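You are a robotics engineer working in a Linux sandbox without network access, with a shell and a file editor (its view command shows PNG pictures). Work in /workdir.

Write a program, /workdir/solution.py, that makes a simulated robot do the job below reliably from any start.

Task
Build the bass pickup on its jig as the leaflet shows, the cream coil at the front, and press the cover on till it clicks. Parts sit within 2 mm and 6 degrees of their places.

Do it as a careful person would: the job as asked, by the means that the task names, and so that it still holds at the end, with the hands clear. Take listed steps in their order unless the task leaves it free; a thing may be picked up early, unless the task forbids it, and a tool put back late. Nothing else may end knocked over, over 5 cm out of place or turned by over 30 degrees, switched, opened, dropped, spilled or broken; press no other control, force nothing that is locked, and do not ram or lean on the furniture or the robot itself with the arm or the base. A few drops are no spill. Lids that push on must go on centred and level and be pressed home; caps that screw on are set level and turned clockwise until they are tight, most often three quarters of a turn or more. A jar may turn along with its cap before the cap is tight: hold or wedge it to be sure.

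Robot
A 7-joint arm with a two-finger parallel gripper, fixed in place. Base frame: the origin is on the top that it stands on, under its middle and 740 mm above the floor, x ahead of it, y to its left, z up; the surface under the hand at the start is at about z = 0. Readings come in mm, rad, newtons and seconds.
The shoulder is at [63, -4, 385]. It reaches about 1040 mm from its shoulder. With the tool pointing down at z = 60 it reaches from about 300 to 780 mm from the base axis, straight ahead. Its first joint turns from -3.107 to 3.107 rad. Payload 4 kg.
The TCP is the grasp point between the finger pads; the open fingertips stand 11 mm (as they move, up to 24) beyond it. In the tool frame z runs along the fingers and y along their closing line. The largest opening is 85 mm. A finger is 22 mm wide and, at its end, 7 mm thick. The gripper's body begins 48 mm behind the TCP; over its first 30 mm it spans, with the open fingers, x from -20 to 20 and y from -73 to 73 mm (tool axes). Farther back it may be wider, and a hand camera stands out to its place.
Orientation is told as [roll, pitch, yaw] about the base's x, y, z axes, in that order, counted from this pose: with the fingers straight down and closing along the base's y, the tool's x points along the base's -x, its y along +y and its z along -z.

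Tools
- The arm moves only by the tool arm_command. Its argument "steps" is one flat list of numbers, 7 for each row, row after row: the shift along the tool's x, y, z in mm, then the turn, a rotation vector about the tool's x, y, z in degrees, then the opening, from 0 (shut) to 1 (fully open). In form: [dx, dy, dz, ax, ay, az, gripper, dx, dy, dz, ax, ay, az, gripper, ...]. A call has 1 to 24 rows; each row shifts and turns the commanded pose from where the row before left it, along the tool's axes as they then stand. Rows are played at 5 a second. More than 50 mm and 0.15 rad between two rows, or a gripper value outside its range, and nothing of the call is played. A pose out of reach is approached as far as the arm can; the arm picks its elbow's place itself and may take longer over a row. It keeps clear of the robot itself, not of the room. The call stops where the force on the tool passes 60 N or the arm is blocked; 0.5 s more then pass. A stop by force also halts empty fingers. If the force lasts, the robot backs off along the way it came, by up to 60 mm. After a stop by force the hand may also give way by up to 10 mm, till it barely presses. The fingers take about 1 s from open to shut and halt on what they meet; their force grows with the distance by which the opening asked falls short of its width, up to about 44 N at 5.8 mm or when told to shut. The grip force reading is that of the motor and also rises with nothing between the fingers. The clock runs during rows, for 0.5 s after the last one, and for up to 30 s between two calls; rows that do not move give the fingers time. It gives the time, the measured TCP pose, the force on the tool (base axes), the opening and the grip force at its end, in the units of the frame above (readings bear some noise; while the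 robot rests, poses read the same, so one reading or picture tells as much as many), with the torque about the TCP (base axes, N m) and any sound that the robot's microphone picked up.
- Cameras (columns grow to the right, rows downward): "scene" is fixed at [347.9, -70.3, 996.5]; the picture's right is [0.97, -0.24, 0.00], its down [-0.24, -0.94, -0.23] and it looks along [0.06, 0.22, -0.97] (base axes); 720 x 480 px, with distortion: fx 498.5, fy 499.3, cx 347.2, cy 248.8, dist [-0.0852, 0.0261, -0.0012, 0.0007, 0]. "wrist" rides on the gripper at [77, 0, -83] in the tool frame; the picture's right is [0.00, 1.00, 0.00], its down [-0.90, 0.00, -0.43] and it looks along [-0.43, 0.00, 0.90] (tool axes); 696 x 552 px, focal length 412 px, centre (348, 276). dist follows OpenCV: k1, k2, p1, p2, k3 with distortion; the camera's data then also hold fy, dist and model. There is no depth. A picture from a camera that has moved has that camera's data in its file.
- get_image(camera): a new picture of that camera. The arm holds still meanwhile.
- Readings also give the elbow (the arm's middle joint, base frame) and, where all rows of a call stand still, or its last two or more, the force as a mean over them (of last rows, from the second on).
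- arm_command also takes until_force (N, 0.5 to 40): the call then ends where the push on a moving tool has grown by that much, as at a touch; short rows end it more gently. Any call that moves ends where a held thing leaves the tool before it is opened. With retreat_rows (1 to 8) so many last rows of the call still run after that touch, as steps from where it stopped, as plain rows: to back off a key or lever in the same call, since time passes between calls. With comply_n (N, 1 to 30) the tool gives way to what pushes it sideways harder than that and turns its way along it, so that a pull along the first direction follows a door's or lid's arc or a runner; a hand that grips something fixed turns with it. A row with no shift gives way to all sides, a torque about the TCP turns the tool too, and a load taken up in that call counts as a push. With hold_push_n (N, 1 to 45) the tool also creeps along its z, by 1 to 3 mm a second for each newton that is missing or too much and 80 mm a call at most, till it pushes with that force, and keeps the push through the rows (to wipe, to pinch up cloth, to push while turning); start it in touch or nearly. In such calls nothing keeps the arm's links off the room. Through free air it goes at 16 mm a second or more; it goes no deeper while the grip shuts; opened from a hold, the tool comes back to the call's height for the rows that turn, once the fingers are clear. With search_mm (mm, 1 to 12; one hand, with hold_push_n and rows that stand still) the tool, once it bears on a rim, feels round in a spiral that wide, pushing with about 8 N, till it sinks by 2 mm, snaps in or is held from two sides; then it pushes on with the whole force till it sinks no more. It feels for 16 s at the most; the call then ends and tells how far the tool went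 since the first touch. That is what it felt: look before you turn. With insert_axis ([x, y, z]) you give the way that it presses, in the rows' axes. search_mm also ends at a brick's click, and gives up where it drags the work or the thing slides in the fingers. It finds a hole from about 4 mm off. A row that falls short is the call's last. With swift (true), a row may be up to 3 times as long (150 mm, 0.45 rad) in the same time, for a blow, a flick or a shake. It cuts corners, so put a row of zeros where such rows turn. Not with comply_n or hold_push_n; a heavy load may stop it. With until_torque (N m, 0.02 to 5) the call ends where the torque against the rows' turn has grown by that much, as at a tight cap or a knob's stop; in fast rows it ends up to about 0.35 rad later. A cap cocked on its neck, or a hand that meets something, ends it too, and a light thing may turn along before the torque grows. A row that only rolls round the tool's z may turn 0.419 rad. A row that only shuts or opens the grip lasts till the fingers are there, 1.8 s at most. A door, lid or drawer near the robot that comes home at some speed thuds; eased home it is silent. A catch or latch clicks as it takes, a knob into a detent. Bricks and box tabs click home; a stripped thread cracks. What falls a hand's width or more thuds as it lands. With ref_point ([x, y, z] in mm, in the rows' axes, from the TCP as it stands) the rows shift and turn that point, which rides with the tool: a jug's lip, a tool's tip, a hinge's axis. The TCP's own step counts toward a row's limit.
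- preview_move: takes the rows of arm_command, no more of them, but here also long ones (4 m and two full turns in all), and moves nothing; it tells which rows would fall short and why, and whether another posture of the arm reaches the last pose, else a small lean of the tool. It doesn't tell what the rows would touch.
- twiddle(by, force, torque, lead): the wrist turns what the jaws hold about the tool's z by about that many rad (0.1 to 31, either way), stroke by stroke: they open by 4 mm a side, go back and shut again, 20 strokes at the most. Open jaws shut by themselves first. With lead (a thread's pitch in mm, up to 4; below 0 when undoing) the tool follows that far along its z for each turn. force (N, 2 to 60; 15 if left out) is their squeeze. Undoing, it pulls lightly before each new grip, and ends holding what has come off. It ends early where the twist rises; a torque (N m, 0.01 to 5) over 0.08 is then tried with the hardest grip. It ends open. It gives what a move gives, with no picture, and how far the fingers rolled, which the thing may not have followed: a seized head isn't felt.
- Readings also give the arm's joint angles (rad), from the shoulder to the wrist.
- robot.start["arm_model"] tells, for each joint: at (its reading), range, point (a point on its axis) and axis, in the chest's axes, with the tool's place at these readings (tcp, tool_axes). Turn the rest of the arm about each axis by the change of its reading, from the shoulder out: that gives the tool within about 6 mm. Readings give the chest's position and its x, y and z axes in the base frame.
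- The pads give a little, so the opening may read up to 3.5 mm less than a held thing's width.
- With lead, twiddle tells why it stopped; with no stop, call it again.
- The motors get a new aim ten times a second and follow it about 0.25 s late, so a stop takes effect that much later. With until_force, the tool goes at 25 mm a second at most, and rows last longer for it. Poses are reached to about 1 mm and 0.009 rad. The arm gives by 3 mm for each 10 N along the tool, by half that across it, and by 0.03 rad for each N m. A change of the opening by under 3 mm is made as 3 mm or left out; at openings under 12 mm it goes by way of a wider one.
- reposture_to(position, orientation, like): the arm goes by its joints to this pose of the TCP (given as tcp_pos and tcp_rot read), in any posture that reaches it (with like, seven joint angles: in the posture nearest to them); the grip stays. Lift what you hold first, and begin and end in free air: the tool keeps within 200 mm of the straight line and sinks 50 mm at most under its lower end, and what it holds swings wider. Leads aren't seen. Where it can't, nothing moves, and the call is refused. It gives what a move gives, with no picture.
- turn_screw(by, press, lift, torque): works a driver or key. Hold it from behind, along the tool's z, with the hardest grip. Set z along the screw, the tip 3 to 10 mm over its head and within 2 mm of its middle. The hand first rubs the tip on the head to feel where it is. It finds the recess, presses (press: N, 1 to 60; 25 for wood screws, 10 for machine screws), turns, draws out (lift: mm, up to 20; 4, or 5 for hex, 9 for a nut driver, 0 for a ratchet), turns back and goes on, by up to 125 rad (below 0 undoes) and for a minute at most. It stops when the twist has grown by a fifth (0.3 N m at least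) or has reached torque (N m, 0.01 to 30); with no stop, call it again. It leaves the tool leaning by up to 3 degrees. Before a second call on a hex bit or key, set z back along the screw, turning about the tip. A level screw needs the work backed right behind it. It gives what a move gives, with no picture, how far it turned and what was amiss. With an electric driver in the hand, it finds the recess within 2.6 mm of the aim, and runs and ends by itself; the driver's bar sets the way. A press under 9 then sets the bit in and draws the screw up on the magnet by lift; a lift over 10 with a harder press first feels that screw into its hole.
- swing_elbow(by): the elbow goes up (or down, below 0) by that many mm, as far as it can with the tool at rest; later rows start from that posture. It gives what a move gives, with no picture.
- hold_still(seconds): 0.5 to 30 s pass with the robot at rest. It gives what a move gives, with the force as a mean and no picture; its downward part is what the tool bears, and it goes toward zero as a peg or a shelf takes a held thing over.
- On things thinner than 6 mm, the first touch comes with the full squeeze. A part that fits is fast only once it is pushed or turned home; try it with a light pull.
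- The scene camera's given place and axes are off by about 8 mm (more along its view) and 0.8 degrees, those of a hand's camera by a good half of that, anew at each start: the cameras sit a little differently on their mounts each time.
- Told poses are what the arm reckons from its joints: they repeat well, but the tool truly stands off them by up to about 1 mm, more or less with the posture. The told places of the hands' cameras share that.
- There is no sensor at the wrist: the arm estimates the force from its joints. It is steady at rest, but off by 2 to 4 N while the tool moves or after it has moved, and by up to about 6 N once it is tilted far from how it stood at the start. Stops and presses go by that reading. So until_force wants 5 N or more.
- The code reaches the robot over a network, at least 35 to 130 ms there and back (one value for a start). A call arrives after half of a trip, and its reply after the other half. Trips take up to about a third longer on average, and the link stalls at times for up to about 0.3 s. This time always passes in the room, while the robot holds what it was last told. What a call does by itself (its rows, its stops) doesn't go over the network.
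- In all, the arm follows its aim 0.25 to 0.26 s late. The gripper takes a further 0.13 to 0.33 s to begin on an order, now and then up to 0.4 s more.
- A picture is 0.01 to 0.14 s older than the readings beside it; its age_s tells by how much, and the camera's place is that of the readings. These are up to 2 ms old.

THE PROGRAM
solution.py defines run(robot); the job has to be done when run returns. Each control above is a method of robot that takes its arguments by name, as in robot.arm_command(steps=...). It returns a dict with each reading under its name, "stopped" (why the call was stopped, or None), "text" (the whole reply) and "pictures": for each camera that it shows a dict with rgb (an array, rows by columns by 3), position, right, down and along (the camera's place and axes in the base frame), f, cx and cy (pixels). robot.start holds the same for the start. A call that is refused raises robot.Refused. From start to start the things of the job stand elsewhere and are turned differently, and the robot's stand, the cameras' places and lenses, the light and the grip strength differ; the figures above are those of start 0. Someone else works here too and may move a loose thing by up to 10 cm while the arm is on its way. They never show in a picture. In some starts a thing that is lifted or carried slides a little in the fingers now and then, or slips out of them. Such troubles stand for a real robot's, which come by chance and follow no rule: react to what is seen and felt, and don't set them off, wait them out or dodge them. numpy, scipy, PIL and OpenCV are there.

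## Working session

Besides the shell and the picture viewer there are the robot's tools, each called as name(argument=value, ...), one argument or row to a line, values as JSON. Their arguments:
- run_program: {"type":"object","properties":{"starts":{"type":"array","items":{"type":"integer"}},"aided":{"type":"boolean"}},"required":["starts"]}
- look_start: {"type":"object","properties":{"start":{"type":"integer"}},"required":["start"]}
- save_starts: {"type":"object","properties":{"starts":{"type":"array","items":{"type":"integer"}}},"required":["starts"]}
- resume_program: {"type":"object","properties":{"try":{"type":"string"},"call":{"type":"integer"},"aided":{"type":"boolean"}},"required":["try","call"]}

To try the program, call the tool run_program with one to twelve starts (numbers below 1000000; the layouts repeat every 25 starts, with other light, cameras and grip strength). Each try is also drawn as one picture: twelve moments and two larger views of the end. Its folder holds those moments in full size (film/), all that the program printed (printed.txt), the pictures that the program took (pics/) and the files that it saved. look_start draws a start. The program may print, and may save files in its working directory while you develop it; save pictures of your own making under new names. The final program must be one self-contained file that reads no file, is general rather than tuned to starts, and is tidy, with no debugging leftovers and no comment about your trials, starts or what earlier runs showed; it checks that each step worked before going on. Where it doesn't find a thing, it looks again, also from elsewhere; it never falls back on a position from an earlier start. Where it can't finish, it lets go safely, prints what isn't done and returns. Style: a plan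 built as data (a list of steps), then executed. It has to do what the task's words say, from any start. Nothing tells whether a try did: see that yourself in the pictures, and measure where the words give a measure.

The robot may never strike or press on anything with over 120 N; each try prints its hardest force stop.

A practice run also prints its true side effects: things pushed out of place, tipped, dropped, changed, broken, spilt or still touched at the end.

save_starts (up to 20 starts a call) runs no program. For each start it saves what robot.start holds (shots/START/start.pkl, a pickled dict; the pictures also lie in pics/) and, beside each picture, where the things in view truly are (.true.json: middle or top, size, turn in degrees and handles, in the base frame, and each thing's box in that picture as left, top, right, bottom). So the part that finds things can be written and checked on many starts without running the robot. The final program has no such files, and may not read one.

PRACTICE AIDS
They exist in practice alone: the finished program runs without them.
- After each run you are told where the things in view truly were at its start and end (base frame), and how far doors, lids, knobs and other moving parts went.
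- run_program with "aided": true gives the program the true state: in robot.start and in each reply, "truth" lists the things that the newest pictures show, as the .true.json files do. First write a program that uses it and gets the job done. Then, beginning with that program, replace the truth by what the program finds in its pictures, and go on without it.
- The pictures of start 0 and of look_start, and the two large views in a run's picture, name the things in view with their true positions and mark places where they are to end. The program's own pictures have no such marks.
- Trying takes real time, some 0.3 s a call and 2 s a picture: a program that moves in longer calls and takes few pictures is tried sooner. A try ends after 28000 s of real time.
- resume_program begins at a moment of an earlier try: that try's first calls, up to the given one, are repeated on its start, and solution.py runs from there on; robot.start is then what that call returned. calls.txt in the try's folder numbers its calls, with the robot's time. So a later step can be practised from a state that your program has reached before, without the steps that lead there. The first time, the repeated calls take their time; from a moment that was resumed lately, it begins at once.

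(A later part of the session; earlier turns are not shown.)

run_program(
  starts=[236,237,238,239,240,241],
  aided=true,
)

```text
start 236: the program ran to its end; ended at 1022 s after 501 calls; force stops 0; side effects: none; picture: runs/056_start236/film.png
truly, at the start (base frame, mm): pickup base plate middle [621.0, -529.0, 18.0], turned -117.0 degrees; ceramic bar middle [659.0, -133.0, 5.0], turned -128.0 degrees; maple spacer middle [519.0, -115.0, 14.0], turned -45.0 degrees; cream coil middle [857.0, -285.0, 6.0], turned -59.0 degrees; maple spacer middle [567.0, -66.0, 14.0], turned -45.0 degrees; black coil middle [734.0, -189.0, 6.0], turned -166.0 degrees; pole piece middle [684.0, -70.0, 12.0], turned 110.0 degrees; pole piece middle [514.0, -397.0, 12.0], turned -31.0 degrees; pole piece middle [426.0, -359.0, 12.0], turned -108.0 degrees; pole piece middle [471.0, -115.0, 12.0], turned 126.0 degrees; pole piece middle [618.0, -31.0, 12.0], turned -73.0 degrees; pole piece middle [499.0, -337.0, 12.0], turned -21.0 degrees; pole piece middle [469.0, -272.0, 12.0], turned 145.0 degrees; pole piece middle [337.0, -215.0, 12.0], turned 9.0 degrees; pickup cover middle [753.0, -430.0, 12.0], turned -48.0 degrees; leaflet middle [434.0, 278.0, 133.0], turned -45.0 degrees
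truly, at the end (base frame, mm): pickup base plate middle [601.0, -276.0, 36.0], turned -45.0 degrees; ceramic bar middle [602.0, -276.0, 34.0], turned 135.0 degrees; cream coil middle [593.0, -284.0, 45.0], turned -45.0 degrees; black coil middle [610.0, -268.0, 45.0], turned 135.0 degrees; pole piece middle [629.0, -288.0, 41.0], turned 156.0 degrees; pole piece middle [586.0, -277.0, 41.0], turned -43.0 degrees; pole piece middle [600.0, -291.0, 41.0], turned -78.0 degrees; pole piece middle [613.0, -304.0, 41.0], turned 56.0 degrees; pole piece middle [589.0, -248.0, 41.0], turned -101.0 degrees; pole piece middle [573.0, -264.0, 41.0], turned -13.0 degrees; pole piece middle [616.0, -274.0, 41.0], turned -5.0 degrees; pole piece middle [603.0, -261.0, 41.0], turned 39.0 degrees; pickup cover middle [601.0, -276.0, 41.0], turned -45.0 degrees; pole block middle [455.0, -173.0, 8.0], turned -45.0 degrees; slotted block middle [543.0, -91.0, 6.0], turned -45.0 degrees; plate block middle [676.0, -481.0, 8.0], turned -67.0 degrees
The pickup is built.

start 237: the program ran to its end; ended at 1209 s after 648 calls; force stops 0; side effects: none; picture: runs/056_start237/film.png
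truly, at the start (base frame, mm): pickup base plate middle [723.0, -547.0, 10.0], turned -156.0 degrees; ceramic bar middle [664.0, -138.0, 5.0], turned -29.0 degrees; maple spacer middle [505.0, -104.0, 14.0], turned -55.0 degrees; cream coil middle [817.0, -290.0, 6.0], turned -48.0 degrees; maple spacer middle [560.0, -65.0, 14.0], turned -55.0 degrees; black coil middle [700.0, -249.0, 6.0], turned -45.0 degrees; pole piece middle [613.0, -410.0, 12.0], turned -106.0 degrees; pole piece middle [488.0, -338.0, 12.0], turned -23.0 degrees; pole piece middle [453.0, -346.0, 12.0], turned -168.0 degrees; pole piece middle [561.0, -347.0, 12.0], turned 41.0 degrees; pole piece middle [651.0, -197.0, 12.0], turned 142.0 degrees; pole piece middle [516.0, -390.0, 12.0], turned 168.0 degrees; pole piece middle [558.0, -397.0, 12.0], turned -100.0 degrees; pole piece middle [602.0, -164.0, 12.0], turned -12.0 degrees; pickup cover middle [737.0, -380.0, 12.0], turned -33.0 degrees; pole block middle [455.0, -173.0, 8.0], turned -45.0 degrees
truly, at the end (base frame, mm): pickup base plate middle [601.0, -276.0, 36.0], turned -45.0 degrees; maple spacer middle [586.0, -291.0, 34.0], turned -45.0 degrees; cream coil middle [592.0, -284.0, 44.0], turned -45.0 degrees; black coil middle [609.0, -267.0, 44.0], turned -45.0 degrees; pickup cover middle [597.0, -271.0, 51.0], turned -44.0 degrees; leaflet middle [866.0, -152.0, 133.0], turned -46.0 degrees; plate block middle [690.0, -454.0, 8.0], turned -26.0 degrees; slotted block middle [532.0, -85.0, 6.0], turned -55.0 degrees; pole block middle [455.0, -173.0, 8.0], turned -45.0 degrees
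Not done: cover on till it clicks

start 238: the program ran to its end; ended at 1220 s after 628 calls; force stops 0; side effects: none; picture: runs/056_start238/film.png
truly, at the start (base frame, mm): pickup base plate middle [581.0, -469.0, 10.0], turned -89.0 degrees; ceramic bar middle [442.0, -294.0, 5.0], turned -29.0 degrees; maple spacer middle [508.0, -97.0, 14.0], turned -47.0 degrees; cream coil middle [756.0, -286.0, 6.0], turned -45.0 degrees; maple spacer middle [558.0, -50.0, 14.0], turned -47.0 degrees; black coil middle [599.0, -138.0, 6.0], turned -151.0 degrees; pole piece middle [377.0, -198.0, 12.0], turned 50.0 degrees; pole piece middle [454.0, -93.0, 12.0], turned 76.0 degrees; pole piece middle [377.0, -288.0, 12.0], turned 59.0 degrees; pole piece middle [459.0, -255.0, 12.0], turned -151.0 degrees; pole piece middle [687.0, -213.0, 12.0], turned -53.0 degrees; pole piece middle [658.0, -188.0, 12.0], turned -14.0 degrees; pole piece middle [528.0, -344.0, 12.0], turned 104.0 degrees; pole piece middle [710.0, -192.0, 12.0], turned 78.0 degrees; pickup cover middle [722.0, -387.0, 12.0], turned -59.0 degrees; slotted block middle [533.0, -73.0, 6.0], turned -47.0 degrees
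truly, at the end (base frame, mm): pickup base plate middle [601.0, -276.0, 36.0], turned -45.0 degrees; ceramic bar middle [601.0, -276.0, 34.0], turned -45.0 degrees; maple spacer middle [587.0, -291.0, 34.0], turned -45.0 degrees; cream coil middle [592.0, -284.0, 45.0], turned -45.0 degrees; maple spacer middle [616.0, -261.0, 34.0], turned -45.0 degrees; black coil middle [609.0, -267.0, 45.0], turned 135.0 degrees; pole piece middle [602.0, -261.0, 41.0], turned -146.0 degrees; pole piece middle [478.0, -303.0, 5.0], turned -5.0 degrees; pole piece middle [612.0, -304.0, 41.0], turned 85.0 degrees; pole piece middle [599.0, -291.0, 41.0], turned 178.0 degrees; pole piece middle [586.0, -277.0, 41.0], turned -56.0 degrees; pole piece middle [589.0, -247.0, 41.0], turned -122.0 degrees; pole piece middle [572.0, -264.0, 41.0], turned 133.0 degrees; pole piece middle [502.0, -305.0, 5.0], turned 85.0 degrees; pickup cover middle [722.0, -387.0, 12.0], turned -59.0 degrees; pole block middle [455.0, -173.0, 8.0], turned -45.0 degrees
Not done: pole piece into hole 3 of the black coil; pole piece into hole 4 of the black coil; cover on till it clicks

start 239: the program ran to its end; ended at 1201 s after 656 calls; force stops 0; side effects: none; picture: runs/056_start239/film.png
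truly, at the start (base frame, mm): pickup base plate middle [601.0, -437.0, 10.0], turned 47.0 degrees; ceramic bar middle [506.0, -393.0, 5.0], turned -117.0 degrees; maple spacer middle [567.0, -128.0, 14.0], turned -33.0 degrees; cream coil middle [876.0, -329.0, 6.0], turned 87.0 degrees; maple spacer middle [604.0, -71.0, 14.0], turned -33.0 degrees; black coil middle [717.0, -201.0, 6.0], turned -117.0 degrees; pole piece middle [461.0, -360.0, 12.0], turned 78.0 degrees; pole piece middle [417.0, -272.0, 12.0], turned -107.0 degrees; pole piece middle [497.0, -300.0, 12.0], turned 104.0 degrees; pole piece middle [349.0, -246.0, 12.0], turned 149.0 degrees; pole piece middle [775.0, -303.0, 12.0], turned -99.0 degrees; pole piece middle [627.0, -184.0, 12.0], turned -27.0 degrees; pole piece middle [670.0, -161.0, 12.0], turned -91.0 degrees; pole piece middle [559.0, -358.0, 12.0], turned -79.0 degrees; pickup cover middle [765.0, -395.0, 12.0], turned -50.0 degrees; thumb screw middle [359.0, -139.0, 20.0], turned -45.0 degrees
truly, at the end (base frame, mm): pickup base plate middle [636.0, -311.0, 36.0], turned 135.0 degrees; maple spacer middle [622.0, -326.0, 34.0], turned -45.0 degrees; cream coil middle [629.0, -320.0, 45.0], turned 135.0 degrees; black coil middle [645.0, -303.0, 45.0], turned 135.0 degrees; pole piece middle [638.0, -297.0, 41.0], turned 102.0 degrees; pole piece middle [652.0, -310.0, 41.0], turned -80.0 degrees; pole piece middle [635.0, -326.0, 41.0], turned 146.0 degrees; pole piece middle [665.0, -324.0, 41.0], turned -149.0 degrees; pole piece middle [649.0, -340.0, 41.0], turned -124.0 degrees; pole piece middle [622.0, -313.0, 41.0], turned -34.0 degrees; pole piece middle [625.0, -283.0, 41.0], turned -90.0 degrees; pole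 piece middle [608.0, -300.0, 41.0], turned -56.0 degrees; pickup cover middle [537.0, -382.0, 12.0], turned -39.0 degrees; pole block middle [491.0, -208.0, 8.0], turned -45.0 degrees; plate block middle [725.0, -470.0, 8.0], turned -45.0 degrees; slotted block middle [585.0, -99.0, 6.0], turned -33.0 degrees
Not done: cover on till it clicks

start 240: the program ran to its end; ended at 1250 s after 642 calls; force stops 0; side effects: none; picture: runs/056_start240/film.png
truly, at the start (base frame, mm): pickup base plate middle [477.0, -260.0, 21.0], turned 39.0 degrees; ceramic bar middle [646.0, -123.0, 5.0], turned -43.0 degrees; maple spacer middle [519.0, -109.0, 14.0], turned -41.0 degrees; cream coil middle [785.0, -277.0, 6.0], turned -55.0 degrees; maple spacer middle [564.0, -58.0, 14.0], turned -41.0 degrees; black coil middle [692.0, -222.0, 6.0], turned 130.0 degrees; pole piece middle [284.0, -285.0, 12.0], turned 159.0 degrees; pole piece middle [668.0, -258.0, 12.0], turned 98.0 degrees; pole piece middle [422.0, -340.0, 12.0], turned -7.0 degrees; pole piece middle [494.0, 35.0, 12.0], turned -127.0 degrees; pole piece middle [719.0, -506.0, 12.0], turned 127.0 degrees; pole piece middle [581.0, -379.0, 12.0], turned 78.0 degrees; pole piece middle [371.0, -306.0, 12.0], turned -42.0 degrees; pole piece middle [734.0, -199.0, 12.0], turned -64.0 degrees; pickup cover middle [760.0, -374.0, 12.0], turned -49.0 degrees; pole block middle [455.0, -172.0, 8.0], turned -45.0 degrees
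truly, at the end (base frame, mm): pickup base plate middle [601.0, -275.0, 36.0], turned 135.0 degrees; cream coil middle [592.0, -284.0, 45.0], turned -45.0 degrees; maple spacer middle [586.0, -291.0, 34.0], turned 135.0 degrees; black coil middle [609.0, -267.0, 45.0], turned 135.0 degrees; pickup cover middle [648.0, -297.0, 39.0], turned -88.0 degrees; plate block middle [689.0, -435.0, 8.0], turned -45.0 degrees; leaflet middle [798.0, -72.0, 133.0], turned -50.0 degrees; slotted block middle [541.0, -84.0, 6.0], turned -41.0 degrees; pole block middle [455.0, -172.0, 8.0], turned -45.0 degrees
Not done: cover on till it clicks

start 241: the program ran to its end; ended at 652 s after 333 calls; force stops 0; side effects: none; picture: runs/056_start241/film.png
truly, at the start (base frame, mm): pickup base plate middle [523.0, -327.0, 16.0], turned 159.0 degrees; ceramic bar middle [769.0, -247.0, 5.0], turned 151.0 degrees; maple spacer middle [491.0, -119.0, 14.0], turned -43.0 degrees; cream coil middle [841.0, -328.0, 6.0], turned -169.0 degrees; maple spacer middle [537.0, -69.0, 14.0], turned -43.0 degrees; black coil middle [657.0, -202.0, 6.0], turned 87.0 degrees; pole piece middle [494.0, 30.0, 12.0], turned -22.0 degrees; pole piece middle [718.0, -270.0, 12.0], turned -94.0 degrees; pole piece middle [515.0, 1.0, 12.0], turned 143.0 degrees; pole piece middle [567.0, -167.0, 12.0], turned -27.0 degrees; pole piece middle [446.0, -400.0, 12.0], turned 27.0 degrees; pole piece middle [413.0, -247.0, 12.0], turned -31.0 degrees; pole piece middle [624.0, -128.0, 12.0], turned -108.0 degrees; pole piece middle [616.0, -37.0, 12.0], turned 8.0 degrees; pickup cover middle [737.0, -376.0, 12.0], turned -62.0 degrees; slotted block middle [514.0,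 -94.0, 6.0], turned -43.0 degrees
truly, at the end (base frame, mm): pickup base plate middle [601.0, -276.0, 36.0], turned -45.0 degrees; ceramic bar middle [602.0, -276.0, 34.0], turned 135.0 degrees; maple spacer middle [587.0, -291.0, 34.0], turned -45.0 degrees; cream coil middle [528.0, -360.0, 6.0], turned 112.0 degrees; maple spacer middle [616.0, -262.0, 34.0], turned -45.0 degrees; black coil middle [610.0, -268.0, 45.0], turned 135.0 degrees; pole piece middle [494.0, 30.0, 12.0], turned -22.0 degrees; pole piece middle [646.0, -258.0, 17.0], turned -57.0 degrees; pole piece middle [515.0, 1.0, 12.0], turned 143.0 degrees; pole piece middle [547.0, -244.0, 31.0], turned 21.0 degrees; pole piece middle [446.0, -400.0, 12.0], turned 27.0 degrees; pole piece middle [518.0, -334.0, 12.0], turned -33.0 degrees; pole piece middle [543.0, -344.0, 10.0], turned 38.0 degrees; pickup cover middle [737.0, -376.0, 12.0], turned -62.0 degrees; pole block middle [455.0, -173.0, 8.0], turned -45.0 degrees; plate block middle [689.0, -435.0, 8.0], turned -45.0 degrees
Not done: pole piece into hole 1 of the cream coil; pole piece into hole 2 of the cream coil; pole piece into hole 3 of the cream coil; pole piece into hole 4 of the cream coil; pole piece into hole 1 of the black coil; pole piece into hole 2 of the black coil; pole piece into hole 3 of the black coil; pole piece into hole 4 of the black coil; cover on till it clicks
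```

```bash
cd /workdir; for d in runs/056_*; do echo "$(basename $d): $(grep -h 'SETBACK\|^INJ\|blocked\|^drag\|CRASH\|Error' $d/trace.txt | grep -v 'stopped on its way' | sed 's/SETBACK //; s/pole piece/pole/; s/the //g; s/  */ /g; s/^drag \([a-zA-Z ]*\).*/drag \1/' | uniq -c | sed 's/^ *1 //; s/^ *//' | tr '\n' ';' | cut -c1-1100)"; done; python - <<'E'
import cv2,glob,numpy as np
ims=[]
for s in (237,238,239,240,241):
    im=cv2.imread(f'/workdir/runs/056_start{s}/film.png')[600:,:]
    ims.append(cv2.resize(im,None,fx=.75,fy=.75,interpolation=cv2.INTER_AREA))
print(sorted(glob.glob('/workdir/runs/056_start237/film/*'))[-4:])
E
```

```text
056_start236: refused getattr(self.robot, name)(**k); self.n += 1 #dbg;INJ carry spacer [-69. -75. 99.];INJ lift cream coil [169. 180. 60.];INJ carry black coil [ 0. 12. 85.];INJ carry pole [-10. -11. 99.];INJ carry pole [ -9. -11. 99.];INJ carry pole [-29. 11. 95.];lying pole is not where it was;no pole is in sight;
056_start237: INJ lift base plate [ 262. -147. 81.];INJ lift spacer [-177. 120. 73.];INJ carry cream coil [ 7. 14. 100.];INJ lift black coil [51. 89. 67.];no way to grasp black coil;drag black coil ;no way to grasp black coil;INJ carry pole [ 29. -12. 95.];INJ carry pole [-28. 12. 95.];INJ carry pole [-10. 11. 94.];2 lying pole is not where it was;INJ carry cover [-9. -0. 86.];8 no cover is in sight;
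056_start238: INJ lift spacer [-190. 129. 95.];INJ lift cream coil [113. 102. 76.];INJ carry black coil [-10. 20. 100.];spacer has left its channel;INJ carry pole [ 10. -11. 100.];INJ carry pole [-87. 15. 100.];INJ lift pole [-208. -101. 97.];lying pole is not where it was;2 fingers missed pole;lying pole is not where it was;blocked by pole;2 fingers missed pole;blocked by pole;fingers missed pole;blocked by pole;fingers missed pole;pole is not where it was;5 fingers missed pole;
056_start239: refused getattr(self.robot, name)(**k); self.n += 1 #dbg;INJ carry bar [ 0. 0. 69.];INJ lift cream coil [167. 160. 61.];INJ carry black coil [ -3. 29. 100.];INJ carry cover [ -9. 0. 100.];8 cover does not go in;
056_start240: INJ lift spacer [-175. 60. 85.];INJ carry cream coil [ -2. -12. 100.];spacer has left its channel;INJ carry black coil [ 18. 72. 100.];INJ lift pole [35. 60. 86.];INJ lift pole [35. 62. 82.];INJ lift pole [-142. -184. 76.];INJ carry cover [ 33. 8. 100.];8 no cover is in sight;
056_start241: refused getattr(self.robot, name)(**k); self.n += 1 #dbg;INJ lift cream coil [ 21. -120. 64.];black coil is not where it was;INJ carry pole [-29. -12. 100.];fingers missed pole;pole is not where it was;fingers missed pole;INJ carry pole [ -2. 13. 100.];INJ carry pole [-28. -11. 96.];2 pole does not go in;
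['/workdir/runs/056_start237/film/08_714s.png', '/workdir/runs/056_start237/film/09_885s.png', '/workdir/runs/056_start237/film/10_1039s.png', '/workdir/runs/056_start237/film/11_1209s.png']
```

```bash
cd /workdir; ls; wc -l dev/*.py | tail -40
```

```text
__pycache__
dev
pics
runs
shots
solution.py
start0
tmp
   126 dev/arm.py
    40 dev/base.py
   112 dev/bench.py
    98 dev/core.py
   142 dev/core_old.py
    12 dev/e1.py
    28 dev/e2.py
    24 dev/e3.py
    27 dev/e4.py
    23 dev/e5.py
     8 dev/ed.py
    20 dev/final.py
   199 dev/find.py
    92 dev/fit.py
   233 dev/grasp.py
    34 dev/inj.py
    35 dev/inj2.py
   624 dev/job.py
   108 dev/kin.py
    83 dev/lib.py
    59 dev/meas.py
    13 dev/mont.py
    18 dev/rs.py
    36 dev/s1.py
    65 dev/shapes.py
   153 dev/vis0.py
   156 dev/vis0_old.py
    67 dev/vis1.py
    16 dev/x1.py
    22 dev/x2.py
    13 dev/x3.py
     1 dev/x4.py
     2 dev/x5.py
    31 dev/x6.py
     6 dev/x7.py
    30 dev/x8.py
    35 dev/x9.py
  2791 total
```

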